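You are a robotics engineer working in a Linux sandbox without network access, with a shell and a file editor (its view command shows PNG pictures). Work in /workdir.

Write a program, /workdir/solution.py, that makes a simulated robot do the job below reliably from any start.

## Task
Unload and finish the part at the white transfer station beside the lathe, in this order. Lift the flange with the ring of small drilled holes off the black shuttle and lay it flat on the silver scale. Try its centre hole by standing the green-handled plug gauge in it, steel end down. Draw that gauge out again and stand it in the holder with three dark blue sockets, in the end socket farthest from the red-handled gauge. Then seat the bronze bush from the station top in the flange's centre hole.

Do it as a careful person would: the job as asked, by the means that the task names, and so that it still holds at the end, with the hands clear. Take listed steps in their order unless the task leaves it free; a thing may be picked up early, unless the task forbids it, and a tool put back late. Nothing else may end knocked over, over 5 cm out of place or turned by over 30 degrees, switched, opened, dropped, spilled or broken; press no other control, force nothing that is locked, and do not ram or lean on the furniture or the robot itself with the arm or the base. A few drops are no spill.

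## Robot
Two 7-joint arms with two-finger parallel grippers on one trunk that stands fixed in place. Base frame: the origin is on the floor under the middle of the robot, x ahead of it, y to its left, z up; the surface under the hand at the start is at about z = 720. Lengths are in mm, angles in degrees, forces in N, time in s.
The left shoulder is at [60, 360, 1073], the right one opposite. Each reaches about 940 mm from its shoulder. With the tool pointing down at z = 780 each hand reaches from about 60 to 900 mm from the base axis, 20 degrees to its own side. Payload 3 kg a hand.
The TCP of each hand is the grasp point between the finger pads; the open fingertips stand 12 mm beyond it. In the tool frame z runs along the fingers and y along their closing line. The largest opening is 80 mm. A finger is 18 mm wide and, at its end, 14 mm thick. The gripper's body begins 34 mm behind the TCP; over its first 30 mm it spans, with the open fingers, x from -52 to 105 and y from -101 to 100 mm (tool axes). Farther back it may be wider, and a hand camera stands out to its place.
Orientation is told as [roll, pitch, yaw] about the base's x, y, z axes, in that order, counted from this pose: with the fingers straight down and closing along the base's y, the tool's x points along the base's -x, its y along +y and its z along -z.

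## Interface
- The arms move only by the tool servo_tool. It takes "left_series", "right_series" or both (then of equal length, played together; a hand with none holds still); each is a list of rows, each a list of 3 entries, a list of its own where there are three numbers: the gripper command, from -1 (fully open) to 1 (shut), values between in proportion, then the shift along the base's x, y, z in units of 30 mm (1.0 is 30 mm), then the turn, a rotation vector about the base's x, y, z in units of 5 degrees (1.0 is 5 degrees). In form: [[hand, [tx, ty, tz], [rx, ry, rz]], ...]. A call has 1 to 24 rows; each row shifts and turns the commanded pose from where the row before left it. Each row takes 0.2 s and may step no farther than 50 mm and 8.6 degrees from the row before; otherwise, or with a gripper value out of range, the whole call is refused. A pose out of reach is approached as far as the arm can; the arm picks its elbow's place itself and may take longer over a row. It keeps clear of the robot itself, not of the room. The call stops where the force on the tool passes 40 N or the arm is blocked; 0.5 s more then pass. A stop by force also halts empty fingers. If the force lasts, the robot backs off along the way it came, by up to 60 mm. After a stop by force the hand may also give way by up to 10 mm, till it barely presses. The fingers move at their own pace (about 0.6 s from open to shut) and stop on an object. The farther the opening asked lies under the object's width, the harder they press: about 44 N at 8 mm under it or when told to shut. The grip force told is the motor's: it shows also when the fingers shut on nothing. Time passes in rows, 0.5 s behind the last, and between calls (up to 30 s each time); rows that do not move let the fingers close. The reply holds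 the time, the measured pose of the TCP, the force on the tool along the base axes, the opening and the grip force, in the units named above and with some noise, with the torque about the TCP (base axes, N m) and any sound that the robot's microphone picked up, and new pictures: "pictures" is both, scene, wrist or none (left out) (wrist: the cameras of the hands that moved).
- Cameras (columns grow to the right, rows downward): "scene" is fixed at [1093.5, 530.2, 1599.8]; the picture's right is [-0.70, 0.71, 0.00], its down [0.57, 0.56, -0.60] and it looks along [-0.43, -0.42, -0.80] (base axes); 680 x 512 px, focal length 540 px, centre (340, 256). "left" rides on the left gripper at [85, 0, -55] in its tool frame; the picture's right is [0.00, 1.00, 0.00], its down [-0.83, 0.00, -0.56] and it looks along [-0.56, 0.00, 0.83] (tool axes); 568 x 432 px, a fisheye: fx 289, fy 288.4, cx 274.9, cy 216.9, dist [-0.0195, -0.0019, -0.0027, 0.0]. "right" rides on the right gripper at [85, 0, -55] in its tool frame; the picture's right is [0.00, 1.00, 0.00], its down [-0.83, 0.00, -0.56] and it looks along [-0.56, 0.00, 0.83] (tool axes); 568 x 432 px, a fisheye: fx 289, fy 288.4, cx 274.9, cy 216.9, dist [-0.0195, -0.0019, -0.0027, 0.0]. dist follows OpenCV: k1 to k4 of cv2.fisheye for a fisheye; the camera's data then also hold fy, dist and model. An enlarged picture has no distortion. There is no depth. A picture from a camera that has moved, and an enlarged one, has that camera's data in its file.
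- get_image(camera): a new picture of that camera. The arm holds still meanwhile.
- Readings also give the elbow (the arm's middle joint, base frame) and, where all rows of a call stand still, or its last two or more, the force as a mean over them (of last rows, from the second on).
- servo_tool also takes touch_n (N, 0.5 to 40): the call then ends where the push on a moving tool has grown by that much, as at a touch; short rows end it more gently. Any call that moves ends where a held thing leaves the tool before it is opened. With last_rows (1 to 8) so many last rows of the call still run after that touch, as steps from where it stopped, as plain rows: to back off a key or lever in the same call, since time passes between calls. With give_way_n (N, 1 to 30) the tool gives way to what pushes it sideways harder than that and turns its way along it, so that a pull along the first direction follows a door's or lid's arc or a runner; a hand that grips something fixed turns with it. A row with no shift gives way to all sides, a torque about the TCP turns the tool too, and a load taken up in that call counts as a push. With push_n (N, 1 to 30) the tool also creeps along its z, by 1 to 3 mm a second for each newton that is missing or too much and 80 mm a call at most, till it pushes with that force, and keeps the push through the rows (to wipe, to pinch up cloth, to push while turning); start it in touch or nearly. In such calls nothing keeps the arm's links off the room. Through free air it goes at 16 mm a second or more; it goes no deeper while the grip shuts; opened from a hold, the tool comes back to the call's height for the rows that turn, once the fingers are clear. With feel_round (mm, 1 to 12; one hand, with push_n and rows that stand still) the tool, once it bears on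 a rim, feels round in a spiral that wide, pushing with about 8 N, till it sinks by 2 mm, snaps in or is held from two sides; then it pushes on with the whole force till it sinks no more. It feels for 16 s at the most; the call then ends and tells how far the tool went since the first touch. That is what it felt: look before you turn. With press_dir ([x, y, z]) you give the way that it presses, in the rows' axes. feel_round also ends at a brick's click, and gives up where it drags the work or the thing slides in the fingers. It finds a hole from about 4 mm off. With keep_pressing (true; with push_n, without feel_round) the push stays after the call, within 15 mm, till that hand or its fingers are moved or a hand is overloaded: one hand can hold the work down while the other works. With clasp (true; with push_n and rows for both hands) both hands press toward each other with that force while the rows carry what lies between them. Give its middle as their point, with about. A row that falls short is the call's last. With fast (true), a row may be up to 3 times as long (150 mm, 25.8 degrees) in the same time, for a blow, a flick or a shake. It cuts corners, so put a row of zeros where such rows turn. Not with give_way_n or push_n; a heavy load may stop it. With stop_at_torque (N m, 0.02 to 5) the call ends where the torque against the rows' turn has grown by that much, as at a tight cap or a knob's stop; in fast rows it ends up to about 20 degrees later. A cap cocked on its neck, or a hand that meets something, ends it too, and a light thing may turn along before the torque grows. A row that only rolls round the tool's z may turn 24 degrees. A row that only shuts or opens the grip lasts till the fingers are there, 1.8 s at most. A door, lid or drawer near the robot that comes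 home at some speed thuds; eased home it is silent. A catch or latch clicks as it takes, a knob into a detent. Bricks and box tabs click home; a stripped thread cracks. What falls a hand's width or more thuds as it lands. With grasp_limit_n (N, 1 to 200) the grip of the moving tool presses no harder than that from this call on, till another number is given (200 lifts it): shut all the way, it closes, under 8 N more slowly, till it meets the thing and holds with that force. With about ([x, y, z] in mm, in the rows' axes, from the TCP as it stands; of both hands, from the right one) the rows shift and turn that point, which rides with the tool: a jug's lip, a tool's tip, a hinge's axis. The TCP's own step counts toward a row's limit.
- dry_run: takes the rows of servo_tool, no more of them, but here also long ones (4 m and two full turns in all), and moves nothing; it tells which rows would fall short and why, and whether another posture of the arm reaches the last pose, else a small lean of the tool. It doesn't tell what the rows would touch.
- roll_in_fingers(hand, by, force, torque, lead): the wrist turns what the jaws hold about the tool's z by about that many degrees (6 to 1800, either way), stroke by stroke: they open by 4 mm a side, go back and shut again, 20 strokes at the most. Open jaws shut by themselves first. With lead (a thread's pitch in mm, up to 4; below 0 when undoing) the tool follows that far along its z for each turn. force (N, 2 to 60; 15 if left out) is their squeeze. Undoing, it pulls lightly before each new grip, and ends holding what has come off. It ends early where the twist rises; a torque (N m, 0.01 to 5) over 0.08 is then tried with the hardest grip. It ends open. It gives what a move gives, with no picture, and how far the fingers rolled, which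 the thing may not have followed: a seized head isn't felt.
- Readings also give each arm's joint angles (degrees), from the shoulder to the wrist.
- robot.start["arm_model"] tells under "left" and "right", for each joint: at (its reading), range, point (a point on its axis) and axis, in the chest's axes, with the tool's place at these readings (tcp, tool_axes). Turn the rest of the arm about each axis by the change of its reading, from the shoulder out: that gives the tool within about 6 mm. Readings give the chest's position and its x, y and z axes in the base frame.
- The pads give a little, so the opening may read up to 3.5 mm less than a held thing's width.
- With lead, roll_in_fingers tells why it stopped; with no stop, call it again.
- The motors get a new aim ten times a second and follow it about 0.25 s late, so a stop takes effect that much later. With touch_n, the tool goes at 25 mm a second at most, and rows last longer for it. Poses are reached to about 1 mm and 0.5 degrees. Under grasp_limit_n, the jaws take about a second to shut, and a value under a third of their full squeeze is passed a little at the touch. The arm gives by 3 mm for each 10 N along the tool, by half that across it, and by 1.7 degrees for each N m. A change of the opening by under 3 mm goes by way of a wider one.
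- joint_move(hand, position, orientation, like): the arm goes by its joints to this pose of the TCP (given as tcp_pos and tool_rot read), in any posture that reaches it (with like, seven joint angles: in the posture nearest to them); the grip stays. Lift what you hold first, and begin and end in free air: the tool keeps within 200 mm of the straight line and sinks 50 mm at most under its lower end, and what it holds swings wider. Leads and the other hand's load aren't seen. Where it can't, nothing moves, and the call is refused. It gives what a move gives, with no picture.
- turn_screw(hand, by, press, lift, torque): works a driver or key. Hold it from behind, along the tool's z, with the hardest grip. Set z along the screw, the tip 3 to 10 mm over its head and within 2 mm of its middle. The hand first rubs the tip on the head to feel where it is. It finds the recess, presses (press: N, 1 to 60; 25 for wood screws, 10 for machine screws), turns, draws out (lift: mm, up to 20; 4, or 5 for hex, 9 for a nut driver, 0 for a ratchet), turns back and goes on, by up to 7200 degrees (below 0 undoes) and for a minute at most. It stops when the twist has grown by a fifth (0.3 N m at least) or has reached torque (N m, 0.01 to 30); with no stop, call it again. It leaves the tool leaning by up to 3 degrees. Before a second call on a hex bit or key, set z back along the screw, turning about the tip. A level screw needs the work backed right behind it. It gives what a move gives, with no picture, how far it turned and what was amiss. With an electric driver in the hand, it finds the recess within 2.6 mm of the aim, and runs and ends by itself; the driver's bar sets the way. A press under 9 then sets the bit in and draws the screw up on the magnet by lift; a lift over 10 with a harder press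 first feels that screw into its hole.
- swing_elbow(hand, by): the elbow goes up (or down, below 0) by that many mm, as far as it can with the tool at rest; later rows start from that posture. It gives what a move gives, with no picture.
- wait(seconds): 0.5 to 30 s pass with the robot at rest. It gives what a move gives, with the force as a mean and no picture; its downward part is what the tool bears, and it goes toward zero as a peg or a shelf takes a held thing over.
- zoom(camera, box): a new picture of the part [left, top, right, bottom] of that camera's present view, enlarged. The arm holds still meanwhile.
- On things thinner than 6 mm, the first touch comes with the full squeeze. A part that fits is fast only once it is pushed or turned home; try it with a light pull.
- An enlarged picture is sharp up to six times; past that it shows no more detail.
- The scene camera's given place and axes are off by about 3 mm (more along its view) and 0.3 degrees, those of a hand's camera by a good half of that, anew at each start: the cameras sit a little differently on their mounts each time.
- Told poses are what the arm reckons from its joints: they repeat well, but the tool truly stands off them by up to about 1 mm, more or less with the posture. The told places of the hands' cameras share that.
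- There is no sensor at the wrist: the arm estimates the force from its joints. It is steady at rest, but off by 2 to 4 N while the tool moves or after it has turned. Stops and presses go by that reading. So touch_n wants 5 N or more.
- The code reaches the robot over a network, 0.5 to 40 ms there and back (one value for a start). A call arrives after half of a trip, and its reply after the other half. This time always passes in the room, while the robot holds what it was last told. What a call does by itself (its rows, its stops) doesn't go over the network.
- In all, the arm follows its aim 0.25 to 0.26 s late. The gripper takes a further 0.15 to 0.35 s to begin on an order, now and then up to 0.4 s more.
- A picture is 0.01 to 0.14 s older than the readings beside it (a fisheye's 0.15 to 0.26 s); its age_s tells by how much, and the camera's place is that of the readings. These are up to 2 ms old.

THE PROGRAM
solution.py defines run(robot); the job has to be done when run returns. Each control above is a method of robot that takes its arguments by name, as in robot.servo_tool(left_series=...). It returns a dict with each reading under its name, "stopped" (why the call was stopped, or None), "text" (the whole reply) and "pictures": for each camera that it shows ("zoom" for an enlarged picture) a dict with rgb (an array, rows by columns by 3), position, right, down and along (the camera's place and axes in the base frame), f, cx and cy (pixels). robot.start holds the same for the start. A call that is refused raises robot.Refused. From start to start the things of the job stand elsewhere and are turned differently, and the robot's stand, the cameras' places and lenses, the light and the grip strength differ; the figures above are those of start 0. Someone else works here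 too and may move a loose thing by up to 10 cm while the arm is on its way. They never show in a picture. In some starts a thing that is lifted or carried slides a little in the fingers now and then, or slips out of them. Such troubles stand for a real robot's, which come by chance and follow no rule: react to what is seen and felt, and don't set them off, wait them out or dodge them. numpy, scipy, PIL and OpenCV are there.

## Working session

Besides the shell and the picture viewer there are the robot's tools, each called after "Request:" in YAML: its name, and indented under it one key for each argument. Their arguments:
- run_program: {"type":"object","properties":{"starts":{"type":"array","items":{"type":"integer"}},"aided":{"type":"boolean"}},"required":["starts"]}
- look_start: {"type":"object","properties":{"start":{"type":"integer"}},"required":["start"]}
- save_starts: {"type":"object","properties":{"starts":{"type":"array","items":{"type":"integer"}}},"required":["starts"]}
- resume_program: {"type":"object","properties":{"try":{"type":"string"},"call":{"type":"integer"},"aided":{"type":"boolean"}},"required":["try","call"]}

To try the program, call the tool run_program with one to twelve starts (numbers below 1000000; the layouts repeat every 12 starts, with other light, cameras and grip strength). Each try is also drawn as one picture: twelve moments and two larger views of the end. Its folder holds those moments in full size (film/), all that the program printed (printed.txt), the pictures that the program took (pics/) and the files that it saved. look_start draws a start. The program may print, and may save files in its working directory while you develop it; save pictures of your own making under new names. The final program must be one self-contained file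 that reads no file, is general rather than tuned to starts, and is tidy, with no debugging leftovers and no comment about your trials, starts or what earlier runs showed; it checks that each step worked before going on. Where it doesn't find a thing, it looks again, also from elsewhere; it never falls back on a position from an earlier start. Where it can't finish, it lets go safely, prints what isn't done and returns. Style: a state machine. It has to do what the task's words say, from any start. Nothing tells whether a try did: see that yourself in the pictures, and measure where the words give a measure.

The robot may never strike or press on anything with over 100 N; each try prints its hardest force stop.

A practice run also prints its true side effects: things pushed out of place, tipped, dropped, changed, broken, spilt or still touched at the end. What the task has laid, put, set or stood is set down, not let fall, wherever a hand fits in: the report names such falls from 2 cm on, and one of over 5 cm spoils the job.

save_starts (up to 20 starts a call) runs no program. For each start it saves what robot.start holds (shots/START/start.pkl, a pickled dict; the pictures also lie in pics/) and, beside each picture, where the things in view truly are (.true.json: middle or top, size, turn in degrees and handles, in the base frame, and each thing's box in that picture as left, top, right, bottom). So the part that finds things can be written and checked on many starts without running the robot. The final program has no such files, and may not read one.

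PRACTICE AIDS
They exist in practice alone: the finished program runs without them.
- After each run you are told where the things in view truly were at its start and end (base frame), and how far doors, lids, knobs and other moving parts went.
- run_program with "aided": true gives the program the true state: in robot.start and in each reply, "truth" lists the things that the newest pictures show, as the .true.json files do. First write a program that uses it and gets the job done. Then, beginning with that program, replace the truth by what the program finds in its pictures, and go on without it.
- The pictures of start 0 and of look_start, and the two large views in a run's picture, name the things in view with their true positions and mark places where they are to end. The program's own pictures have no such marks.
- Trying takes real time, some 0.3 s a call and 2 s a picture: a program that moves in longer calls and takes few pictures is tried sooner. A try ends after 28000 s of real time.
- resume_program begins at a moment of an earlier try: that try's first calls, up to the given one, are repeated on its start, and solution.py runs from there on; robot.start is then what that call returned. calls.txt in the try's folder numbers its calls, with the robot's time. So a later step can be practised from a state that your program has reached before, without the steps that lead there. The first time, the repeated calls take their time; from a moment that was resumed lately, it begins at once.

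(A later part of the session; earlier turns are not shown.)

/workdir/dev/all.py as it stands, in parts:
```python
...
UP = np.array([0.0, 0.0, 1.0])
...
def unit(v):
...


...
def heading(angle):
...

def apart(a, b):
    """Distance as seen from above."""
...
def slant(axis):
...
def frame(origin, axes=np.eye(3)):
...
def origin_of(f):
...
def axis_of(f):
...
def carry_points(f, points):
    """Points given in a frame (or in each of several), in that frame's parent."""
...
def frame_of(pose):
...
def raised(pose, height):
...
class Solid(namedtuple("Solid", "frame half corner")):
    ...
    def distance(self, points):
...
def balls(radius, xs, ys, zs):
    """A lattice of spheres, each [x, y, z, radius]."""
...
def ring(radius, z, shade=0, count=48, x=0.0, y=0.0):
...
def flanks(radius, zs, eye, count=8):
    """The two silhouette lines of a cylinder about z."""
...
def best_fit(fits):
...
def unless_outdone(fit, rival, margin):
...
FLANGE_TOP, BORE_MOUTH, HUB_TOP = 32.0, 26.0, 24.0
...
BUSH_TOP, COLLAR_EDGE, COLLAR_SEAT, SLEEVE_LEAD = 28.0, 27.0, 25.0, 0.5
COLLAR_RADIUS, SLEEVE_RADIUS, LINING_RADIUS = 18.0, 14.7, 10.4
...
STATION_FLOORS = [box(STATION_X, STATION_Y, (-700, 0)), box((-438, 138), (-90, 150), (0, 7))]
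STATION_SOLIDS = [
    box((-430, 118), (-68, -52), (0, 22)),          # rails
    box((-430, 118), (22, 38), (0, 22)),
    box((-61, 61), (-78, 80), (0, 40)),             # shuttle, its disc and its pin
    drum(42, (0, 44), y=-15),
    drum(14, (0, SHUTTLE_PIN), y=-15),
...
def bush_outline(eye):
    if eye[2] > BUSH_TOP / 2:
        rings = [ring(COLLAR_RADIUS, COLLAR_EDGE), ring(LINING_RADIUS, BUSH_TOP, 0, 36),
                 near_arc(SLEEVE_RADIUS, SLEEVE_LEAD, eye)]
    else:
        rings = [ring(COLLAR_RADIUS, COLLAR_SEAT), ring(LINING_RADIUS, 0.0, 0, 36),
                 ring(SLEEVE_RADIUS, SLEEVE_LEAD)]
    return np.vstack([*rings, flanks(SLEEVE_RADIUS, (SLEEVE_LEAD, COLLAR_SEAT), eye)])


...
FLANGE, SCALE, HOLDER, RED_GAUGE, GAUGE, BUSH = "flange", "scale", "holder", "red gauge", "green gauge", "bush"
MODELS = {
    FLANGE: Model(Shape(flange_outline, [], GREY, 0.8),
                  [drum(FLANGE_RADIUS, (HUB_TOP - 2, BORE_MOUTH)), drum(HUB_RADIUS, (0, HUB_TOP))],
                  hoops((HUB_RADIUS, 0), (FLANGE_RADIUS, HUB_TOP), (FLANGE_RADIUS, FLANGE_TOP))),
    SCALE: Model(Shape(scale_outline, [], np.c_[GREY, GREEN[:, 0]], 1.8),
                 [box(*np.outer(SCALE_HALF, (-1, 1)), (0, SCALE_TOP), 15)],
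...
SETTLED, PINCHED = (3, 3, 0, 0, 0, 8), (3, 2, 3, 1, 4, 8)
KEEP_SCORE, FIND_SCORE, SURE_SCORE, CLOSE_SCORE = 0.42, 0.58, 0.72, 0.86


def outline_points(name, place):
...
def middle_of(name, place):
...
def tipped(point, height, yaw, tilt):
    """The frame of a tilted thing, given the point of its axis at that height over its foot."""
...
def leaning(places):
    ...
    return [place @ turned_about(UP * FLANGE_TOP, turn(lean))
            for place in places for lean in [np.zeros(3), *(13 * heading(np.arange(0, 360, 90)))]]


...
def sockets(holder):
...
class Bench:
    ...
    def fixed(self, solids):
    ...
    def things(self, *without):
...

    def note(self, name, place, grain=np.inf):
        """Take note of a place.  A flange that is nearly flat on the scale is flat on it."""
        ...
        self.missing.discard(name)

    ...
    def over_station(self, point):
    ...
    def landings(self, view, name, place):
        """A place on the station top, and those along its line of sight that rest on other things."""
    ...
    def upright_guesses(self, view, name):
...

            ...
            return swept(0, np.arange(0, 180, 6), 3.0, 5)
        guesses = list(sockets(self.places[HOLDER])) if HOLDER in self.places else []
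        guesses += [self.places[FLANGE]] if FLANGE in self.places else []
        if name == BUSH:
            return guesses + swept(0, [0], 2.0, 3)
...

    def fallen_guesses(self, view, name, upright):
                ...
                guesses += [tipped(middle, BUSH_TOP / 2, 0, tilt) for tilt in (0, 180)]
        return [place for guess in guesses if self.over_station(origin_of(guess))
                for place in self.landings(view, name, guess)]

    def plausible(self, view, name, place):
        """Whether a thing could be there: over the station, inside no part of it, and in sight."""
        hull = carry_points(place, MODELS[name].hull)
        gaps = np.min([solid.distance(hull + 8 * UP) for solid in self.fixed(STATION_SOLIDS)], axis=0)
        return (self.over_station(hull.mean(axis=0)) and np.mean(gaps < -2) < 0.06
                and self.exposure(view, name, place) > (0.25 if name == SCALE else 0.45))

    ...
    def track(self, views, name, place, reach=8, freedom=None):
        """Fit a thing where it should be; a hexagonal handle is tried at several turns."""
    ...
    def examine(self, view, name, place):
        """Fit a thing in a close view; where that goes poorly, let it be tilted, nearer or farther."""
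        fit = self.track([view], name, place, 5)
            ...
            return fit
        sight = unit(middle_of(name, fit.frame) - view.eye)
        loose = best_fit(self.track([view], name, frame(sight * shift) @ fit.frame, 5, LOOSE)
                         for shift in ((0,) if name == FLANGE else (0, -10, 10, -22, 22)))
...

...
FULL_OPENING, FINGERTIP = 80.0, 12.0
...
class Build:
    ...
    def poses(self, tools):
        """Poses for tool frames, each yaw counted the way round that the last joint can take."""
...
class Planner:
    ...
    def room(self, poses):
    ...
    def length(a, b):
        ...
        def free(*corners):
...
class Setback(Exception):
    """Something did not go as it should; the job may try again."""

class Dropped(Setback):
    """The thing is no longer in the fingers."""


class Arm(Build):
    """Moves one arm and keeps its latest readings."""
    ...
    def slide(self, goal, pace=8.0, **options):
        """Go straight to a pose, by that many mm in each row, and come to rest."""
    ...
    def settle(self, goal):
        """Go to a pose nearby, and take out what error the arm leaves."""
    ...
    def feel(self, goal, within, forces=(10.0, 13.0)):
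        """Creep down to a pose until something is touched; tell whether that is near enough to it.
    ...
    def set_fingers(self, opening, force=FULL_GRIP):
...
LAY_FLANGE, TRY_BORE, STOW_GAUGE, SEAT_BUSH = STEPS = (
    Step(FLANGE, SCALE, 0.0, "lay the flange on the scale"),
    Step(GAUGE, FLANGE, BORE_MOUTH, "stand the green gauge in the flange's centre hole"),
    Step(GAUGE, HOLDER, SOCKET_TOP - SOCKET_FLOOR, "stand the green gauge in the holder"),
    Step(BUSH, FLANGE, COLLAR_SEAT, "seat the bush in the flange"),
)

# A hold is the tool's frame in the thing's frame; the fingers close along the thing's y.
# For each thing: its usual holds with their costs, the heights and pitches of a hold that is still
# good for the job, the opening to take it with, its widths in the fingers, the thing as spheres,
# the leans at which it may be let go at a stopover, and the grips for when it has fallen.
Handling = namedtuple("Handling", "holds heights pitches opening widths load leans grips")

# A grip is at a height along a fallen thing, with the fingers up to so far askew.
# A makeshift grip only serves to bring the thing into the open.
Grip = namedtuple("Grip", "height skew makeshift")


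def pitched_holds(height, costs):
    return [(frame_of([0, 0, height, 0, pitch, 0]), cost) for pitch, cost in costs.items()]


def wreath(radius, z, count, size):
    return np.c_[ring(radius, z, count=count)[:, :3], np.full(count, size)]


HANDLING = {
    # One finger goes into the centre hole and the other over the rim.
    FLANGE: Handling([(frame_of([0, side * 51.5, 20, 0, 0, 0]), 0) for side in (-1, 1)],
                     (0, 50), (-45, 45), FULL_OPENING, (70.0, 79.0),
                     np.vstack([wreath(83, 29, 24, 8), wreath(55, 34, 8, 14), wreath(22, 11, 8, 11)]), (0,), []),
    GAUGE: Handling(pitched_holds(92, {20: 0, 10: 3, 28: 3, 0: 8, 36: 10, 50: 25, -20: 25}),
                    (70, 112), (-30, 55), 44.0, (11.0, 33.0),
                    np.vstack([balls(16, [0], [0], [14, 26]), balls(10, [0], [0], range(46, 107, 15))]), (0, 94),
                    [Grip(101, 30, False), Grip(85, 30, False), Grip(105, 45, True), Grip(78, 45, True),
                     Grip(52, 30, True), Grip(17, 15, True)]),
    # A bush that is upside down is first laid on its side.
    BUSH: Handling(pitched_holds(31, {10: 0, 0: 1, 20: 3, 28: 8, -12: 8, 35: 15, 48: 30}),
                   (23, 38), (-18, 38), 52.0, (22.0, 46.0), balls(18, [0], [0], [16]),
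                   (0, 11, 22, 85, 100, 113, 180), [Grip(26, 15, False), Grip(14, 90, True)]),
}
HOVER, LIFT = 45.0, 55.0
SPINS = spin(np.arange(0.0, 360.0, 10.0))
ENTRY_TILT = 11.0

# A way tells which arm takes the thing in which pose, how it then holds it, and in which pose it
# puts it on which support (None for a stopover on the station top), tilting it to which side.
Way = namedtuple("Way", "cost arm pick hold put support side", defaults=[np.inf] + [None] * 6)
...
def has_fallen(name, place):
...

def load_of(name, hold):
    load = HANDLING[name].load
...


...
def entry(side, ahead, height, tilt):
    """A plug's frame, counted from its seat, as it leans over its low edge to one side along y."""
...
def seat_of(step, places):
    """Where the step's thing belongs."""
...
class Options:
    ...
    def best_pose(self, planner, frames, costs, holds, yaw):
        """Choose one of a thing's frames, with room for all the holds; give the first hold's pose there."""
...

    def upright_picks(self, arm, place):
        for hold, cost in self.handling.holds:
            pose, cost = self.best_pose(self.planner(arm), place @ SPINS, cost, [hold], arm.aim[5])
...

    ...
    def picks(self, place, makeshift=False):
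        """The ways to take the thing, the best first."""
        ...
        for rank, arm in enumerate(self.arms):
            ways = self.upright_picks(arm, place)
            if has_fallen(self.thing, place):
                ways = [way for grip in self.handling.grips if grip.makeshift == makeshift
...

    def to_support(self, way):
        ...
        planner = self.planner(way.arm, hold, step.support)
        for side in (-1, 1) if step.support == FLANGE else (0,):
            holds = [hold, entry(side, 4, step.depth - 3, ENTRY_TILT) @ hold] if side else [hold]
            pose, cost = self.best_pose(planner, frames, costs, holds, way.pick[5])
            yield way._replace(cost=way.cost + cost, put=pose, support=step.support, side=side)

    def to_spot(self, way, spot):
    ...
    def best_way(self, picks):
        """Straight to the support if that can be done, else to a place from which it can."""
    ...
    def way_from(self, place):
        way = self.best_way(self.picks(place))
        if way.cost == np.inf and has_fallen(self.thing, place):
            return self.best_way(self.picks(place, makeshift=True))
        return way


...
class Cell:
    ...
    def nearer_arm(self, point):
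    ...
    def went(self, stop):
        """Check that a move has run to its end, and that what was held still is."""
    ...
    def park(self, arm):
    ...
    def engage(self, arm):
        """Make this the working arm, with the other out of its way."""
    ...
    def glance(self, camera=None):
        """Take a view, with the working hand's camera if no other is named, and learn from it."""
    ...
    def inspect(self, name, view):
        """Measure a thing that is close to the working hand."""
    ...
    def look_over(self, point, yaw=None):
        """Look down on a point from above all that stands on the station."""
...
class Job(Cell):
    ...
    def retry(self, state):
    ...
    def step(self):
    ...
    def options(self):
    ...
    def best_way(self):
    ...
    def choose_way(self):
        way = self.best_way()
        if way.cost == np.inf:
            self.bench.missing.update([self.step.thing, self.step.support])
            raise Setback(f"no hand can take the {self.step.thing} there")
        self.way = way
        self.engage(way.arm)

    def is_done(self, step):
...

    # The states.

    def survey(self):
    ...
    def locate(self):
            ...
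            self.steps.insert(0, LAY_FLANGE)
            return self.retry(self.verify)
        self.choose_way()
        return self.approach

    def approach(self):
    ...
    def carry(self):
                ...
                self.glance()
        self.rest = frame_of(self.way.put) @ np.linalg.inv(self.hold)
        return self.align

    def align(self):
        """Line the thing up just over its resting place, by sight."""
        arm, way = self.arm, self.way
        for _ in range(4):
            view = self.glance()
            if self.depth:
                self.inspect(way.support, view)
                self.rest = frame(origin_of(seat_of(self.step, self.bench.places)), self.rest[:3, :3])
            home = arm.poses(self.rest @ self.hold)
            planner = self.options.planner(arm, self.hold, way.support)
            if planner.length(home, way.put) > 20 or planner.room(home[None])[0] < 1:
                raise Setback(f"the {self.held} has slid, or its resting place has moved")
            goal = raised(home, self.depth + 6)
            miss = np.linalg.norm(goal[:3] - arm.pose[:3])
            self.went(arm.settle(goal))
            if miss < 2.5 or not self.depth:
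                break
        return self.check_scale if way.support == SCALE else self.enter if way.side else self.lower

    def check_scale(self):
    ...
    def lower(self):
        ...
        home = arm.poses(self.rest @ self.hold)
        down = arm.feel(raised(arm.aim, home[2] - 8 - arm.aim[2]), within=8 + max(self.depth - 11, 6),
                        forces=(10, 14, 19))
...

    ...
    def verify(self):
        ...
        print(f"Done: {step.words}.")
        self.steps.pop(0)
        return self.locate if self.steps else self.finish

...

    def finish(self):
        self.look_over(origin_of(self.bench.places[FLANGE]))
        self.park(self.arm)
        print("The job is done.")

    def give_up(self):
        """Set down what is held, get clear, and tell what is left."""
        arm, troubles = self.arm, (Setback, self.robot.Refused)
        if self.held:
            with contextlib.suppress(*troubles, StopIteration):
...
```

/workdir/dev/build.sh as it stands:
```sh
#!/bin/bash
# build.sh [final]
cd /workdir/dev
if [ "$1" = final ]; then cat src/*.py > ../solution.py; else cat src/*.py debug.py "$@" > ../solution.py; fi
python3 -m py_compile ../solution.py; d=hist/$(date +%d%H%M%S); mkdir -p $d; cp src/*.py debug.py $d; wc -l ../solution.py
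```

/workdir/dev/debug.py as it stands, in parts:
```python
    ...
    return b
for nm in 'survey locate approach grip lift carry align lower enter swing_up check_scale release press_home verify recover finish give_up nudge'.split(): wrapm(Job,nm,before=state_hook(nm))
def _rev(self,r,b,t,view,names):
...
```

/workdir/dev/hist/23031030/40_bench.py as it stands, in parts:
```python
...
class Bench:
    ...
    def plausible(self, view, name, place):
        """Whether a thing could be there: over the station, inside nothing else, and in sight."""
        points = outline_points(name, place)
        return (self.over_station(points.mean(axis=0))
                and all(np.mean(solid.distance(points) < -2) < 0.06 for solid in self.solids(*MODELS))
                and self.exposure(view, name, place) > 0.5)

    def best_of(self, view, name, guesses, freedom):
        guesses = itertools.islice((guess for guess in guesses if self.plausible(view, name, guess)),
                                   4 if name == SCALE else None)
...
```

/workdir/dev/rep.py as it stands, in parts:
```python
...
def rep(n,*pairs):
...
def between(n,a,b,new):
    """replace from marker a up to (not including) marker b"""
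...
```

View /workdir/dev/a.png

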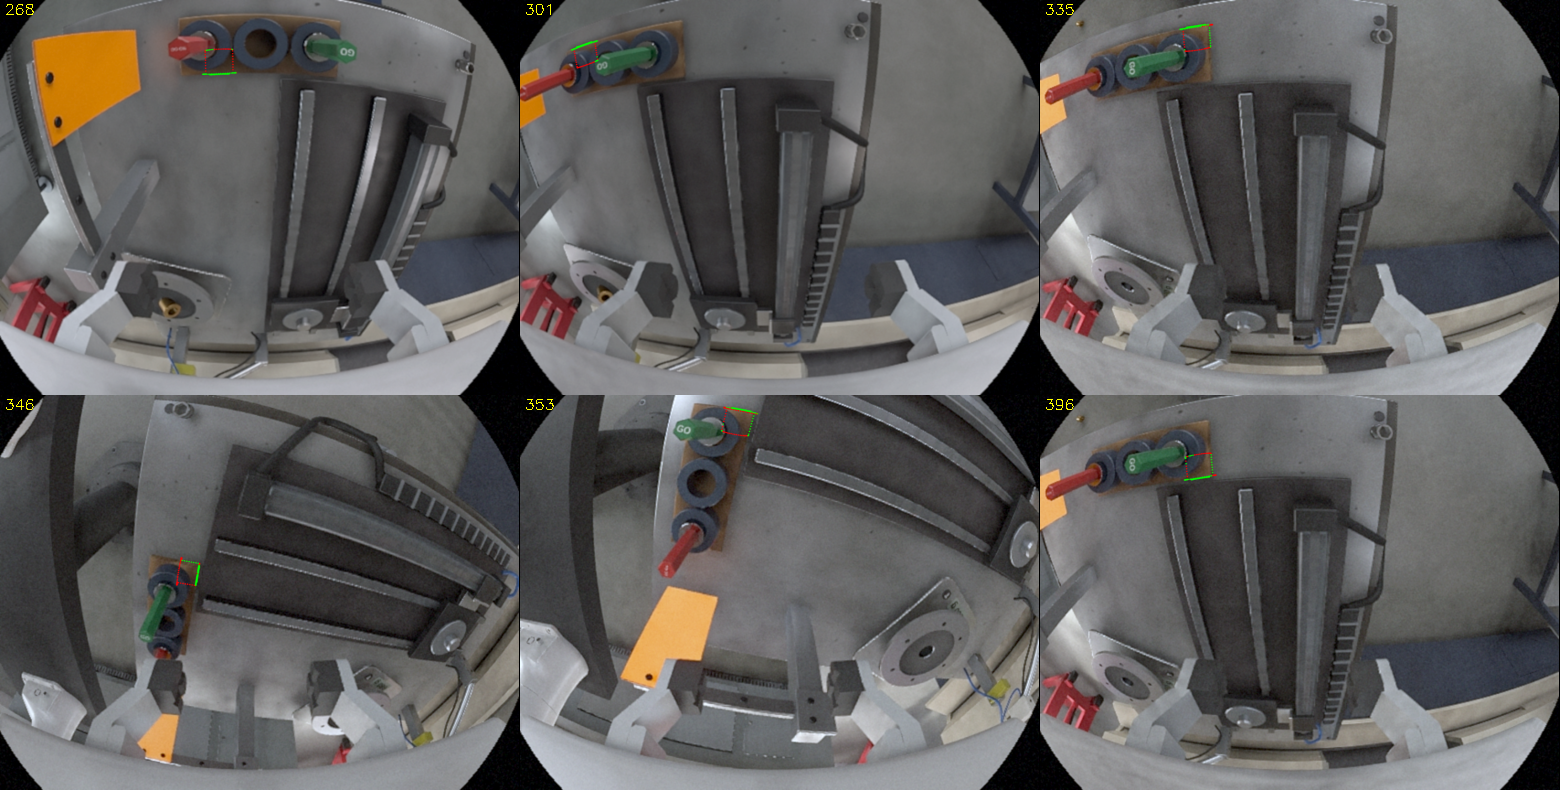

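```bash
cd /workdir/dev; cat > p1.py <<'E'
from rep import *
rep(60,'''class Dropped(Setback):
    """The thing is no longer in the fingers."""


''','')
rep(40,
'''        guesses = list(sockets(self.places[HOLDER])) if HOLDER in self.places else []
        guesses += [self.places[FLANGE]] if FLANGE in self.places else []
''','''        guesses = self.holes()
''',
'''    def note(self, name, place''','''    def holes(self):
        """The places where a plug can stand inside another thing."""
        holes = list(sockets(self.places[HOLDER])) if HOLDER in self.places else []
        return holes + ([self.places[FLANGE]] if FLANGE in self.places else [])

    def note(self, name, place''',
'''        return [place for guess in guesses if self.over_station(origin_of(guess))
                for place in self.landings(view, name, guess)]
''','''        guesses = [place for guess in guesses if self.over_station(origin_of(guess))
                   for place in self.landings(view, name, guess)]
        if name == BUSH and FLANGE in self.places:
            mouth = origin_of(self.places[FLANGE]) + UP * BORE_MOUTH
            guesses += [tipped(mouth + UP * 6, 8, yaw, tilt) for yaw in range(0, 360, 40) for tilt in (20, 42)]
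        return guesses
''',
'''        """Whether a thing could be there: over the station, inside no part of it, and in sight."""
        hull = carry_points(place, MODELS[name].hull)
        gaps = np.min([solid.distance(hull + 8 * UP) for solid in self.fixed(STATION_SOLIDS)], axis=0)
''','''        """Whether a thing could be there: over the station, inside nothing else, and in sight."""
        hull = carry_points(place, MODELS[name].hull)
        solids = self.fixed(STATION_SOLIDS)
        in_hole = any(apart(origin_of(hole), origin_of(place)) < 9 for hole in self.holes())
        if name in (GAUGE, BUSH) and not (in_hole and slant(axis_of(place)) < 60):
            solids += self.fixed(STATION_FLOORS) + self.things(name, *self.missing)
        gaps = np.min([solid.distance(hull + 8 * UP) for solid in solids], axis=0)
''',
'''        """Fit a thing in a close view; where that goes poorly, let it be tilted, nearer or farther."""''',
'''        """Fit a thing in a close view; where that goes poorly, try it aside, tilted, nearer and farther."""''',
'''        sight = unit(middle_of(name, fit.frame) - view.eye)
''','''        beside = best_fit(self.track([view], name, aside @ place, 5) for aside in frame(4 * heading(QUARTERS)))
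        fit = unless_outdone(fit, beside, 0.05)
        sight = unit(middle_of(name, fit.frame) - view.eye)
''',
"heading(np.arange(0, 360, 90))","heading(QUARTERS)",
"KEEP_SCORE, FIND_SCORE, SURE_SCORE, CLOSE_SCORE = 0.42, 0.58, 0.72, 0.86\n","KEEP_SCORE, FIND_SCORE, SURE_SCORE, CLOSE_SCORE = 0.42, 0.58, 0.72, 0.86\nQUARTERS = np.arange(0, 360, 90)\n")
rep(30,"flanks(SLEEVE_RADIUS, (SLEEVE_LEAD, COLLAR_SEAT), eye)])","flanks(SLEEVE_RADIUS, (SLEEVE_LEAD, COLLAR_SEAT), eye, 8 if abs(unit(eye)[2]) > 0.5 else 20)])")
rep(70,
'''    # A bush that is upside down is first laid on its side.
    BUSH: Handling(pitched_holds(31, {10: 0, 0: 1, 20: 3, 28: 8, -12: 8, 35: 15, 48: 30}),
                   (23, 38), (-18, 38), 52.0, (22.0, 46.0), balls(18, [0], [0], [16]),''',
'''    # The bush is safest with the pads under its collar.  If upside down, it is first laid on its side.
    BUSH: Handling(pitched_holds(17, {10: 0, 0: 1, 20: 3, -12: 6, -20: 10, 28: 16})
                   + pitched_holds(30, {10: 60, 20: 60, -12: 65, 35: 70, 48: 80}),
                   (13, 38), (-24, 38), 52.0, (22.0, 46.0), balls(16, [0], [0], [14]),''',
'''ENTRY_TILT = 11.0
''','''ENTRY_TILT = 11.0
# Where the bush stands, counted from its seat, while the fingers shift up to this height of it.
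LEDGE, COLLAR_HOLD = frame([27, 0, COLLAR_SEAT]), 28.0
''',
'''def load_of(name, hold):''','''def grip_shift(name, hold):
    """How far the fingers must shift up a thing before it can go into the bore."""
    height = origin_of(hold)[2]
    return COLLAR_HOLD - height if name == BUSH and height < COLLAR_HOLD - 3 else 0.0


def load_of(name, hold):''',
'''        for side in (-1, 1) if step.support == FLANGE else (0,):
            holds = [hold, entry(side, 4, step.depth - 3, ENTRY_TILT) @ hold] if side else [hold]
            pose, cost = self.best_pose(planner, frames, costs, holds, way.pick[5])
            yield way._replace(cost=way.cost + cost, put=pose, support=step.support, side=side)
''','''        shift = grip_shift(self.thing, hold)
        for side in (-1, 1) if step.support == FLANGE else (0,):
            holds = [frame(UP * shift) @ hold]
            if side:
                holds.append(entry(side, 4, step.depth - 3, ENTRY_TILT) @ holds[0])
            if shift:
                holds.append(LEDGE @ hold)
            pose, cost = self.best_pose(planner, frames, costs, holds, way.pick[5])
            if cost < np.inf:
                yield way._replace(cost=way.cost + cost, put=raised(pose, -shift), support=step.support, side=side)
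''')
rep(80,
'''        way = self.best_way()
        point = self.bench.last_seen[self.step.thing]
        if way.cost == np.inf:
            self.engage(self.nearer_arm(point))
            self.look_over(point, self.arm.aim[5] + 75 * (-1) ** self.setbacks[self.step])
''','''        way = self.best_way()
        point = self.bench.last_seen[self.step.thing]
        if way.cost == np.inf or self.setbacks[self.step]:
            self.engage(way.arm or self.nearer_arm(point))
            self.look_over(point, self.arm.aim[5] + 60 * (self.setbacks[self.step] % 3 - 1))
''',
'''        self.rest = frame_of(self.way.put) @ np.linalg.inv(self.hold)
        return self.align
''','''        self.rest = frame_of(self.way.put) @ np.linalg.inv(self.hold)
        return self.shift_grip if self.depth and grip_shift(self.held, self.hold) else self.align

    def shift_grip(self):
        """Stand the bush beside the bore, and take it by the collar, which leaves its sleeve free."""
        arm, rise = self.arm, grip_shift(BUSH, self.hold)
        self.sight_home(rise)
        ledge = self.rest @ LEDGE
        pose = arm.poses(ledge @ self.hold)
        self.went(arm.settle(raised(pose, 8)))
        stands = arm.feel(raised(pose, -3), within=7)
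        self.went(None if stands else "the bush met something")
        arm.set_fingers(2 * COLLAR_RADIUS + 8)
        self.held = None
        self.bench.note(BUSH, ledge)
        self.went(arm.slide(raised(pose, grip_shift(BUSH, self.hold)), pace=4))
        arm.set_fingers(0.0)
        self.held, self.hold = BUSH, np.linalg.inv(ledge) @ arm.tool
        self.way = self.way._replace(put=raised(self.way.put, rise))
        self.went(arm.slide(raised(arm.aim, 6), pace=3))
        return self.align
''',
'''            view = self.glance()
            if self.depth:
                self.inspect(way.support, view)
                self.rest = frame(origin_of(seat_of(self.step, self.bench.places)), self.rest[:3, :3])
            home = arm.poses(self.rest @ self.hold)
            planner = self.options.planner(arm, self.hold, way.support)
            if planner.length(home, way.put) > 20 or planner.room(home[None])[0] < 1:
                raise Setback(f"the {self.held} has slid, or its resting place has moved")
            goal = raised(home, self.depth + 6)
''','''            goal = raised(self.sight_home(), self.depth + 6)
''',
'''    # The states.
''','''    def sight_home(self, rise=0.0):
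        """Look at what is held and at its resting place; give the pose that brings them together."""
        view = self.glance()
        if self.depth:
            self.inspect(self.way.support, view)
            self.rest = frame(origin_of(seat_of(self.step, self.bench.places)), self.rest[:3, :3])
        home = self.arm.poses(self.rest @ self.hold)
        planner = self.options.planner(self.arm, self.hold, self.way.support)
        if planner.length(home, self.way.put) > 20 or planner.room(raised(home, rise)[None])[0] < 1:
            raise Setback(f"the {self.held} has slid, or its resting place has moved")
        return home

    # The states.
''',
"within=8 + max(self.depth - 11, 6)","within=8 + max(self.depth - 9, 6)",
'''    def finish(self):
        self.look_over(origin_of(self.bench.places[FLANGE]))
        self.park(self.arm)
''','''    def finish(self):
        """Get clear, and see that all is still as it was left."""
        self.look_over(self.bench.last_seen[FLANGE])
        self.park(self.arm)
        self.glance(self.scene)
        self.steps = [step for step in (STOW_GAUGE, SEAT_BUSH) if not self.is_done(step)]
        if self.steps:
            raise Setback(f"the {self.step.thing} seems to have been moved")
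''')
E
python3 p1.py; sed -i "s/give_up nudge'/give_up shift_grip'/" debug.py; python3 sim.py 0 1 2 3 4 5 6 7 8 9 10 11 | grep -v "flange\|green"
```

```text
layout 0
   bush right hold [0, 20] pick [744, -181, 737, 0, 20, -16] put [714, 64, 737, 0, 20, 170] 0 slack [25, 22] cost 49 SPOT  2.2s
   bush left hold [0, 20] pick [714, 64, 737, 0, 20, 60] put [875, 152, 756, 0, 20, -190] -1 slack [41, 15] cost 25   0.5s
layout 1
   bush right hold [0, 20] pick [437, -7, 737, 0, 20, 51] put [783, -131, 756, 0, 20, -70] -1 slack [36, 31] cost 29   0.5s
layout 2
   bush right hold [0, -20] pick [435, -110, 737, 0, -20, 213] put [797, -194, 756, 0, -20, 110] 1 slack [29, 29] cost 40   0.3s
layout 3
   bush right hold [0, 28] pick [733, -176, 737, 0, 28, -23] put [657, 7, 737, 0, 28, 80] 0 slack [14, 21] cost 70 SPOT  3.0s
   bush left hold [0, 20] pick [657, 7, 737, 0, 20, 80] put [862, 101, 756, 0, 20, -200] -1 slack [25, 13] cost 29   0.6s
layout 4
   bush right hold [0, 20] pick [444, -407, 737, 0, 20, -66] put [628, -551, 756, 0, 20, -70] 1 slack [17, 40] cost 13   0.4s
layout 5
   bush right hold [0, 28] pick [303, -649, 737, 0, 28, -62] put [790, -547, 756, 0, 28, -140] 1 slack [32, 24] cost 23   0.3s
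layout 6
   bush left hold [0, -12] pick [658, -46, 737, 0, -12, -57] put [717, 32, 737, 0, -12, -70] 0 slack [15, 22] cost 55 SPOT  2.2s
   bush left hold [0, 20] pick [717, 32, 737, 0, 20, 50] put [882, 168, 756, 0, 20, -190] -1 slack [38, 12] cost 23   0.4s
layout 7
   bush left hold [0, 20] pick [395, 19, 737, 0, 20, -146] put [878, 165, 756, 0, 20, -190] -1 slack [13, 15] cost 27   0.3s
layout 8
   bush right hold [0, 28] pick [390, -195, 737, 0, 28, -50] put [756, -110, 756, 0, 28, -70] -1 slack [22, 46] cost 21   0.4s
layout 9
   bush left hold [0, 20] pick [603, -47, 737, 0, 20, 90] put [810, 101, 756, 0, 20, 90] 1 slack [15, 21] cost 28   0.5s
layout 10
   bush right hold [0, 28] pick [599, -205, 737, 0, 28, -76] put [716, -42, 756, 0, 28, -80] 1 slack [27, 35] cost 24   0.3s
layout 11
   bush left hold [0, -20] pick [437, -166, 737, 0, -20, -259] put [550, -10, 737, 0, -20, -170] 0 slack [11, 42] cost 58 SPOT  2.1s
   bush right hold [0, 20] pick [550, -10, 737, 0, 20, 20] put [798, -116, 756, 0, 20, -80] -1 slack [46, 25] cost 14   0.7s
```

```bash
cd /workdir/dev; cat > p1.py <<'E'
from rep import *
between(70,"# A hold is the tool's frame","HOVER, LIFT",'''# A hold is the tool's frame in the thing's frame; the fingers close along the thing's y.
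Handling = namedtuple("Handling", [
    "opening",      # of the fingers, to take the thing
    "widths",       # between which the fingers read when they hold it
    "load",         # the thing as spheres
    "holds",        # the usual holds, with their costs
    "makeshifts",   # holds for where there is no room for those
    "heights",      # between which a hold is still good for the job
    "pitches",      # likewise
    "leans",        # at which the thing may be let go at a stopover
    "grips",        # for when it has fallen
])

# A grip is at a height along a fallen thing, with the fingers up to so far askew.
# A makeshift grip only serves to bring the thing into the open.
Grip = namedtuple("Grip", "height skew makeshift")


def pitched_holds(height, costs):
    return [(frame_of([0, 0, height, 0, pitch, 0]), cost) for pitch, cost in costs.items()]


def wreath(radius, z, count, size):
    return np.c_[ring(radius, z, count=count)[:, :3], np.full(count, size)]


HANDLING = {
    # One finger goes into the centre hole and the other over the rim.
    FLANGE: Handling(
        opening=FULL_OPENING, widths=(70.0, 79.0),
        load=np.vstack([wreath(83, 29, 24, 8), wreath(55, 34, 8, 14), wreath(22, 11, 8, 11)]),
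        holds=[(frame_of([0, side * 51.5, 20, 0, 0, 0]), 0) for side in (-1, 1)], makeshifts=[],
        heights=(0, 50), pitches=(-45, 45), leans=(0,), grips=[]),
    GAUGE: Handling(
        opening=44.0, widths=(11.0, 33.0),
        load=np.vstack([balls(16, [0], [0], [14, 26]), balls(10, [0], [0], range(46, 107, 15))]),
        holds=pitched_holds(92, {20: 0, 10: 3, 28: 3, 0: 8, 36: 10, 50: 25, -20: 25}),
        makeshifts=pitched_holds(108, {20: 0, 0: 5, 40: 10, -28: 20, 55: 25}),
        heights=(70, 112), pitches=(-30, 58), leans=(0, 94),
        grips=[Grip(101, 30, False), Grip(85, 30, False), Grip(105, 45, True), Grip(78, 45, True),
               Grip(52, 30, True), Grip(17, 15, True)]),
    # The bush is safest with the pads under its collar.  If upside down, it is first laid on its side.
    BUSH: Handling(
        opening=52.0, widths=(22.0, 46.0), load=balls(16, [0], [0], [14]),
        holds=pitched_holds(17, {10: 0, 0: 1, 20: 3, -12: 6, -20: 10, 28: 16}),
        makeshifts=pitched_holds(30, {10: 0, 20: 0, -12: 5, -23: 8, 35: 10, 48: 20, -35: 20}),
        heights=(13, 38), pitches=(-24, 38), leans=(0, 11, 22, 85, 100, 113, 180),
        grips=[Grip(26, 15, False), Grip(14, 90, True)]),
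}
''')
rep(70,'''    def upright_picks(self, arm, place):
        for hold, cost in self.handling.holds:''','''    def upright_picks(self, arm, place, holds):
        for hold, cost in holds:''',
"            ways = self.upright_picks(arm, place)\n","            ways = self.upright_picks(arm, place, self.handling.makeshifts if makeshift else self.handling.holds)\n",
'''        if way.cost == np.inf and has_fallen(self.thing, place):
            return self.best_way(self.picks(place, makeshift=True))
        return way
''','''        return way if way.cost < np.inf else self.best_way(self.picks(place, makeshift=True))
''')
rep(80,'''            return self.retry(self.verify)
        self.choose_way()''','''            return self.retry(self.verify)
        if self.step.thing != FLANGE and self.is_done(self.step):
            return self.verify
        self.choose_way()''',
"        self.steps.pop(0)\n","        del self.steps[:1]\n")
E
python3 p1.py; python3 sim.py 0 11 | grep -v "flange\|green"; bash build.sh
```

```text
layout 0
   bush right hold [0, 20] pick [744, -181, 737, 0, 20, -16] put [714, 64, 737, 0, 20, 170] 0 slack [25, 22] cost 49 SPOT  2.2s
   bush left hold [0, 20] pick [714, 64, 737, 0, 20, 60] put [875, 152, 756, 0, 20, -190] -1 slack [41, 15] cost 25   0.4s
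layout 11
   bush left hold [0, -20] pick [437, -166, 737, 0, -20, -259] put [550, -10, 737, 0, -20, -170] 0 slack [11, 42] cost 58 SPOT  1.8s
   bush right hold [0, 20] pick [550, -10, 737, 0, 20, 20] put [798, -116, 756, 0, 20, -80] -1 slack [46, 25] cost 14   0.5s
2099 ../solution.py
```

Request:
run_program:
  starts: [11,44,42,30]
  aided: true

```text
start 11: the program ran to its end; ended at 579 s after 327 calls; force stops 0; side effects: none; picture: runs/019_start11/film.png
truly, at the start (base frame, mm): drilled flange middle [840.0, 149.0, 798.0], turned -90.0 degrees; parts scale middle [798.0, -116.0, 729.0], turned -76.0 degrees; green plug gauge middle [357.0, 186.0, 777.0], turned -169.0 degrees; drilled flange bore top [840.0, 145.0, 783.0], turned -34.0 degrees; left gauge socket top [360.0, 111.0, 728.0], turned -90.0 degrees; bronze bush middle [437.0, -166.0, 734.0], turned -159.0 degrees; socket middle [340.0, 335.0, 734.0], turned -90.0 degrees; gauge holder middle [360.0, 53.0, 736.0], turned -90.0 degrees; parts scale tare button middle [727.0, -190.0, 739.0], slid to -0.0 (shut 0.0, open 2.0); red plug gauge middle [360.0, -7.0, 785.0], turned -90.0 degrees; shuttle middle [840.0, 150.0, 757.0], slid to 0.0 (shut 0.0, open 340.0)
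truly, at the end (base frame, mm): drilled flange middle [792.0, -117.0, 754.0], turned -122.0 degrees; parts scale middle [798.0, -116.0, 729.0], turned -76.0 degrees; green plug gauge middle [359.0, 111.0, 785.0], turned -40.0 degrees; drilled flange bore top [792.0, -117.0, 738.0], turned -67.0 degrees; left gauge socket top [360.0, 111.0, 728.0], turned -90.0 degrees; bronze bush middle [792.0, -117.0, 753.0], turned -152.0 degrees
truly, parts that move: parts scale tare button slides from 0 (shut) to 2 (open) mm: -0 at the start, -0 to -0 on the way, -0 at the end; shuttle slides from 0 (shut) to 340 (open) mm: 0 at the start, 0 to 0 on the way, 0 at the end; shuttle valve turns from -40 (shut) to 40 (open) degrees: -40 at the start, -40 to -40 on the way, -40 at the end; station air cock turns from 0 (shut) to 90 (open) degrees: 90 at the start, 90 to 90 on the way, 90 at the end
cpu 132 {'the flange is not in the fingers.': 1, 'the green gauge is not in the fingers.': 1} ['The job is done.']

start 44: the program ran to its end; ended at 348 s after 200 calls; force stops 0; side effects: none; picture: runs/019_start44/film.png
truly, at the start (base frame, mm): drilled flange middle [840.0, 149.0, 798.0], turned -90.0 degrees; parts scale middle [756.0, -110.0, 729.0], turned 156.0 degrees; green plug gauge middle [357.0, 176.0, 777.0], turned 44.0 degrees; drilled flange bore top [840.0, 145.0, 783.0], turned -34.0 degrees; left gauge socket top [360.0, 106.0, 728.0], turned -90.0 degrees; bronze bush middle [390.0, -195.0, 734.0], turned 70.0 degrees; red plug gauge middle [360.0, -12.0, 785.0], turned -90.0 degrees; gauge holder middle [360.0, 48.0, 736.0], turned -90.0 degrees; socket middle [340.0, 329.0, 734.0], turned -90.0 degrees; parts scale tare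 button middle [741.0, -9.0, 739.0], slid to -0.0 (shut 0.0, open 2.0)
truly, at the end (base frame, mm): drilled flange middle [756.0, -118.0, 754.0], turned -145.0 degrees; parts scale middle [756.0, -110.0, 729.0], turned 156.0 degrees; green plug gauge middle [359.0, 106.0, 785.0], turned 81.0 degrees; drilled flange bore top [756.0, -118.0, 738.0], turned -90.0 degrees; left gauge socket top [360.0, 106.0, 728.0], turned -90.0 degrees; bronze bush middle [756.0, -118.0, 753.0], turned 90.0 degrees
truly, parts that move: parts scale tare button slides from 0 (shut) to 2 (open) mm: -0 at the start, -0 to -0 on the way, -0 at the end; shuttle slides from 0 (shut) to 340 (open) mm: 0 at the start, 0 to 0.1 on the way, 0 at the end; shuttle valve turns from -40 (shut) to 40 (open) degrees: -40 at the start, -40 to -40 on the way, -40 at the end; station air cock turns from 0 (shut) to 90 (open) degrees: 90 at the start, 90 to 90 on the way, 90 at the end
cpu 71 {'the flange is not in the fingers.': 1} ['The job is done.']

start 42: the program ran to its end; ended at 310 s after 186 calls; force stops 0; side effects: none; picture: runs/019_start42/film.png
truly, at the start (base frame, mm): drilled flange middle [771.0, 346.0, 798.0], turned -45.0 degrees; parts scale middle [882.0, 168.0, 729.0], turned 126.0 degrees; green plug gauge middle [407.0, 35.0, 777.0], turned -46.0 degrees; drilled flange bore top [774.0, 343.0, 783.0], turned 11.0 degrees; left gauge socket top [457.0, -19.0, 728.0], turned -45.0 degrees; bronze bush middle [658.0, -46.0, 734.0], turned 33.0 degrees; red plug gauge middle [540.0, -101.0, 785.0], turned -45.0 degrees; gauge holder middle [498.0, -60.0, 736.0], turned -45.0 degrees
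truly, at the end (base frame, mm): drilled flange middle [882.0, 172.0, 754.0], turned 79.0 degrees; parts scale middle [882.0, 168.0, 729.0], turned 126.0 degrees; green plug gauge middle [457.0, -17.0, 785.0], turned -137.0 degrees; drilled flange bore top [882.0, 172.0, 738.0], turned 134.0 degrees; left gauge socket top [457.0, -18.0, 728.0], turned -45.0 degrees; bronze bush middle [881.0, 172.0, 753.0], turned 114.0 degrees; shuttle middle [771.0, 347.0, 757.0], slid to 0.0 (shut 0.0, open 340.0)
truly, parts that move: shuttle slides from 0 (shut) to 340 (open) mm: 0 at the start, 0 to 0 on the way, 0 at the end; parts scale tare button slides from 0 (shut) to 2 (open) mm: -0 at the start, -0 to -0 on the way, -0 at the end; shuttle valve turns from -40 (shut) to 40 (open) degrees: -40 at the start, -40 to -40 on the way, -40 at the end; station air cock turns from 0 (shut) to 90 (open) degrees: 90 at the start, 90 to 90 on the way, 90 at the end
cpu 50 {'the bush or something near it is not where it was seen.': 1} ['The job is done.']

start 30: the program ran to its end; ended at 347 s after 215 calls; force stops 0; side effects: none; picture: runs/019_start30/film.png
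truly, at the start (base frame, mm): drilled flange middle [771.0, 346.0, 798.0], turned -45.0 degrees; parts scale middle [882.0, 168.0, 729.0], turned 126.0 degrees; green plug gauge middle [407.0, 35.0, 777.0], turned -46.0 degrees; drilled flange bore top [774.0, 343.0, 783.0], turned 11.0 degrees; left gauge socket top [457.0, -19.0, 728.0], turned -45.0 degrees; bronze bush middle [658.0, -46.0, 734.0], turned 33.0 degrees; red plug gauge middle [540.0, -101.0, 785.0], turned -45.0 degrees; gauge holder middle [498.0, -60.0, 736.0], turned -45.0 degrees
truly, at the end (base frame, mm): drilled flange middle [878.0, 172.0, 754.0], turned 69.0 degrees; parts scale middle [882.0, 168.0, 729.0], turned 126.0 degrees; green plug gauge middle [458.0, -19.0, 785.0], turned -155.0 degrees; drilled flange bore top [878.0, 172.0, 738.0], turned 124.0 degrees; left gauge socket top [457.0, -19.0, 728.0], turned -45.0 degrees; bronze bush middle [878.0, 172.0, 753.0], turned 126.0 degrees; shuttle middle [771.0, 347.0, 757.0], slid to 0.0 (shut 0.0, open 340.0)
truly, parts that move: shuttle slides from 0 (shut) to 340 (open) mm: 0 at the start, 0 to 0 on the way, 0 at the end; parts scale tare button slides from 0 (shut) to 2 (open) mm: -0 at the start, -0 to -0 on the way, -0 at the end; shuttle valve turns from -40 (shut) to 40 (open) degrees: -40 at the start, -40 to -40 on the way, -40 at the end; station air cock turns from 0 (shut) to 90 (open) degrees: 90 at the start, 90 to 90 on the way, 90 at the end
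cpu 62 {} ['The job is done.']
```

```bash
cd /workdir/dev; python3 t40.py | grep 019; bash show.sh 019_start44 0 45 | cut -c1-165 | head -48; bash show.sh 019_start44 | grep -A60 "locate \[bush" | cut -c1-150 | grep -v "^ way\|^== "
```

```text
019_start11 |F |F ca:OUT(+54) |F |G |G ca:OUT(+51) |G li:-75 |G |B li:-15 |B li:-12 al:+7
019_start30 |F |G |G |B li:-14 |B li:-15 al:+12
019_start42 |F |G |G |B li:-14 al:+11
019_start44 |F |G |G |B li:-12 al:+8
== #0 t=0 cpu=1 survey [flange -> scale] left at [524.2 230.5 1077.3 0. -0.1 0. ] w 80.0
 review #6: scale [760. -113.6 729. ] tilt 0.0 err [4. -3.6 0. ] tt 0 g1.5
 review #6: red gauge [363.4 -12.5 785.5] tilt 0.0 err [3.4 -0.5 0.5] tt 0 g1.4
 review #6: G [360.5 173.1 777.5] tilt 0.0 err [3.5 -2.9 0.5] tt 0 g1.3
 review #6: holder [363.8 46. 736.5] tilt 0.0 err [3.8 -2. 0.5] tt 0 g1.3
 review #6: bush [397.1 -188.7 736.3] tilt 83.5 err [7.1 6.3 2.3] tt 0 g1.6
== #6 t=9 cpu=5 locate [flange -> scale] left at [578.8 47.5 974.9 0. 0.1 -89.8] w 80.0
 way left hold [-51.5 20. 0. ] pick [785, 149, 801, 0, -15, -90] put [718, -75, 758, 0, 0, -134] scale 0 cost 32 of 2 (0.5s)
 review #8: flange [840.6 146.7 798.6] tilt 15.5 err [0.6 -2.3 0.6] tt 15 g1.0
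 way left hold [-51.5 20. 0. ] pick [790, 139, 803, -1, -15, -80] put [718, -75, 758, 0, 0, -134] scale 0 cost 32 of 2 (0.5s)
== #8 t=18 cpu=9 approach [flange -> scale] left at [817.3 219.1 974.2 -0.2 0. -75. ] w 80.0
 inspect #10 flange [841.1 146.9 798.5] tilt 15.3 err [1.1 -2.1 0.5] tt 15 [0.78, 0.72, 0.75, 0.69, 0.78, 0.78]
== #10 t=24 cpu=10 grip [flange -> scale] left at [788.8 139.1 848.3 -1. -15.4 -79.5] w 80.0
 #14 left touch_n=10.0 [790.5 144. 821.6 -0.7 -15.2 -79.7] F [-0.2 -0.8 1.4] w 80.0 STOP touch
 #15 left touch_n=13.0 [791.3 143.6 820.2 -0.5 -15.4 -79.6] F [0.9 0.7 -1.5] w 80.0 STOP touch
 #18 left touch_n=10.0 [792.2 138.8 802.8 -0.9 -15.2 -79.8] F [-0.4 -0.4 0.1] w 80.0 
SETBACK the flange is not in the fingers.
== #19 t=39 cpu=10 recover [flange -> scale] left at [792.3 138.8 802.6 -0.6 -15.2 -79.6] w 68.4
== #21 t=42 cpu=11 locate [flange -> scale] left at [791.6 139.4 818.2 -1. -14.9 -80. ] w 80.0
 review #22: flange [839.3 149.4 793.3] tilt 14.5 err [-0.7 3.4 -4.7] tt 15 g1.8
 way left hold [-51.5 20. 0. ] pick [788, 150, 797, 0, -15, -90] put [718, -75, 758, 0, 0, -134] scale 0 cost 33 of 2 (0.5s)
 review #24: flange [842.8 143.6 799.3] tilt 15.7 err [1.8 -2.4 1.3] tt 15 g1.0
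 way left hold [-51.5 20. 0. ] pick [794, 127, 807, -5, -15, -69] put [718, -75, 758, 0, 0, -134] scale 0 cost 34 of 2 (0.5s)
== #24 t=48 cpu=15 approach [flange -> scale] left at [808.9 215.8 974.5 -0.3 0.2 -64.9] w 80.0
 inspect #26 flange [842.5 144.2 798.7] tilt 15.2 err [1.5 -1.8 0.7] tt 15 [0.8, 0.72, 0.72, 0.79, 0.79, 0.82]
== #26 t=53 cpu=16 grip [flange -> scale] left at [794. 127.3 851.7 -4.8 -14.9 -69.3] w 80.0
 #29 left touch_n=10.0 [794.4 132.7 824.7 -4.2 -14.5 -69.2] F [0.7 0.6 0.6] w 80.0 STOP touch
 #30 left touch_n=13.0 [794.3 132.6 824.7 -4.1 -14.4 -68.9] F [-1. -0.7 0.8] w 80.0 STOP touch
 #33 left touch_n=10.0 [795.3 128.6 806. -4.9 -14.3 -69.2] F [-0.4 -1.6 1. ] w 80.0 
== #34 t=67 cpu=16 lift [flange -> scale] left at [794.3 128.6 805.8 -5.1 -14.4 -69.1] w 77.0
 hold #37 [-0.5 -50.6 17.8 0.8 -0.9 -0. ] flange [842.3 144.8 853.9] tilt 14.3 err [0.3 -0.2 0.9] tt 14 [0.64, 0.84]
== #37 t=71 cpu=16 carry [flange -> scale] left at [794.7 128.8 860.3 -4.8 -14.1 -69.1] w 77.0
 way left hold [-50.6 17.8 -0.9] pick [796, 128, 861, -5, -15, -69] put [718, -85, 756, 1, -1, -124] scale 0 cost 28 of 1 (0.2s)
 hold #41 [-0.7 -50.8 17.8 0.8 -0.9 -0. ] flange [815.9 46.8 835.9] tilt 8.9 err [-0.1 -0.2 0.9] tt 9 [0.82, 0.81]
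 way left hold [-50.8 17.8 -0.9] pick [766, 48, 842, -3, -9, -90] put [718, -84, 756, 1, -1, -124] scale 0 cost 27 of 1 (0.2s)
== #42 t=82 cpu=20 align [flange -> scale] left at [717.9 -84.2 810.2 0.6 -0.7 -124. ] w 77.0
 hold #44 [-1. -51.1 17.8 0.8 -0.9 -0. ] flange [759.8 -113.6 808. ] tilt 0.3 err [-0.2 -0.6 1. ] tt 1 [0.8, 0.81]
 review #138: bush [388.8 -195.5 734. ] tilt 0.0 err [-1.2 -0.5 0. ] tt 0 g1.1
 inspect #142 bush [390. -194.9 734. ] tilt 0.0 err [0. 0.1 0. ] tt 0 [0.98]
 #147 right touch_n=10.0 [390.1 -194.8 736.4 0. 27.9 -49.7] F [0.8 -0.1 2.7] w 51.5 
 hold #153 [3.2 0.1 19.1 0.1 2.6 0. ] bush [386.7 -191.1 788. ] tilt 25.3 err [-0.3 -0.1 -0. ] tt 25 [0.17, 0.39, 0.89]
 hold #159 [3.2 -0.5 19.1 0.1 2.6 0. ] bush [620.5 -142.3 947.8] tilt 9.5 err [-0.5 0.7 -0.2] tt 9 [0.88, 0.89]
 hold #163 [3.4 -0.4 19.1 0.1 2.6 0. ] bush [757.8 -114.3 807.5] tilt 0.3 err [-0.2 1.7 0.5] tt 0 [0.89, 0.9]
 inspect #163 flange [756.8 -113.8 754. ] tilt 0.0 err [-1.2 2.2 0. ] tt 0 [0.66, 0.64, 0.66, 0.72, 0.69, 0.75]
 #165 right touch_n=10.0 [783.7 -128.8 783.5 0.3 2.9 -30.2] F [-1.8 -1. 5.4] w 29.6 
 hold #173 [2.5 -0.1 26.8 0.2 2.9 -0.2] bush [780.9 -127.6 784.4] tilt 0.0 err [-0.1 0.4 -0.6] tt 0 [0.94, 0.91]
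 inspect #173 flange [757.2 -113.9 754. ] tilt 0.0 err [-0.8 2.1 0. ] tt 0 [0.68, 0.67, 0.67, 0.67, 0.66, 0.82]
 hold #178 [2.6 -0.2 26.8 0.2 2.9 -0.2] bush [757.3 -113.7 783.6] tilt 0.1 err [0.3 0.3 -0.4] tt 0 [0.9, 0.91]
 inspect #178 flange [756.7 -114.8 754. ] tilt 0.0 err [-1.3 1.2 0. ] tt 0 [0.8, 0.81, 0.81, 0.78, 0.78, 0.74]
 #184 right touch_n=10 [758.3 -118.2 776.7 0.1 2.9 -30.1] F [0.7 -1. -0.7] w 35.4 STOP touch
 #190 right touch_n=14 [757.1 -116.2 779.5 0.2 2.6 -30.2] F [-6. -0.3 11.8] w 12.5 
 inspect #196 bush [756. -117. 753.] tilt 0.0 err [0. 1. 0.] tt 0 [0.99]
 inspect #196 flange [756.3 -116.1 754. ] tilt 0.0 err [0.3 1.9 0. ] tt 0 [0.66, 0.68, 0.66, 0.66, 0.67, 0.65]
Done: seat the bush in the flange.
The job is done.
```

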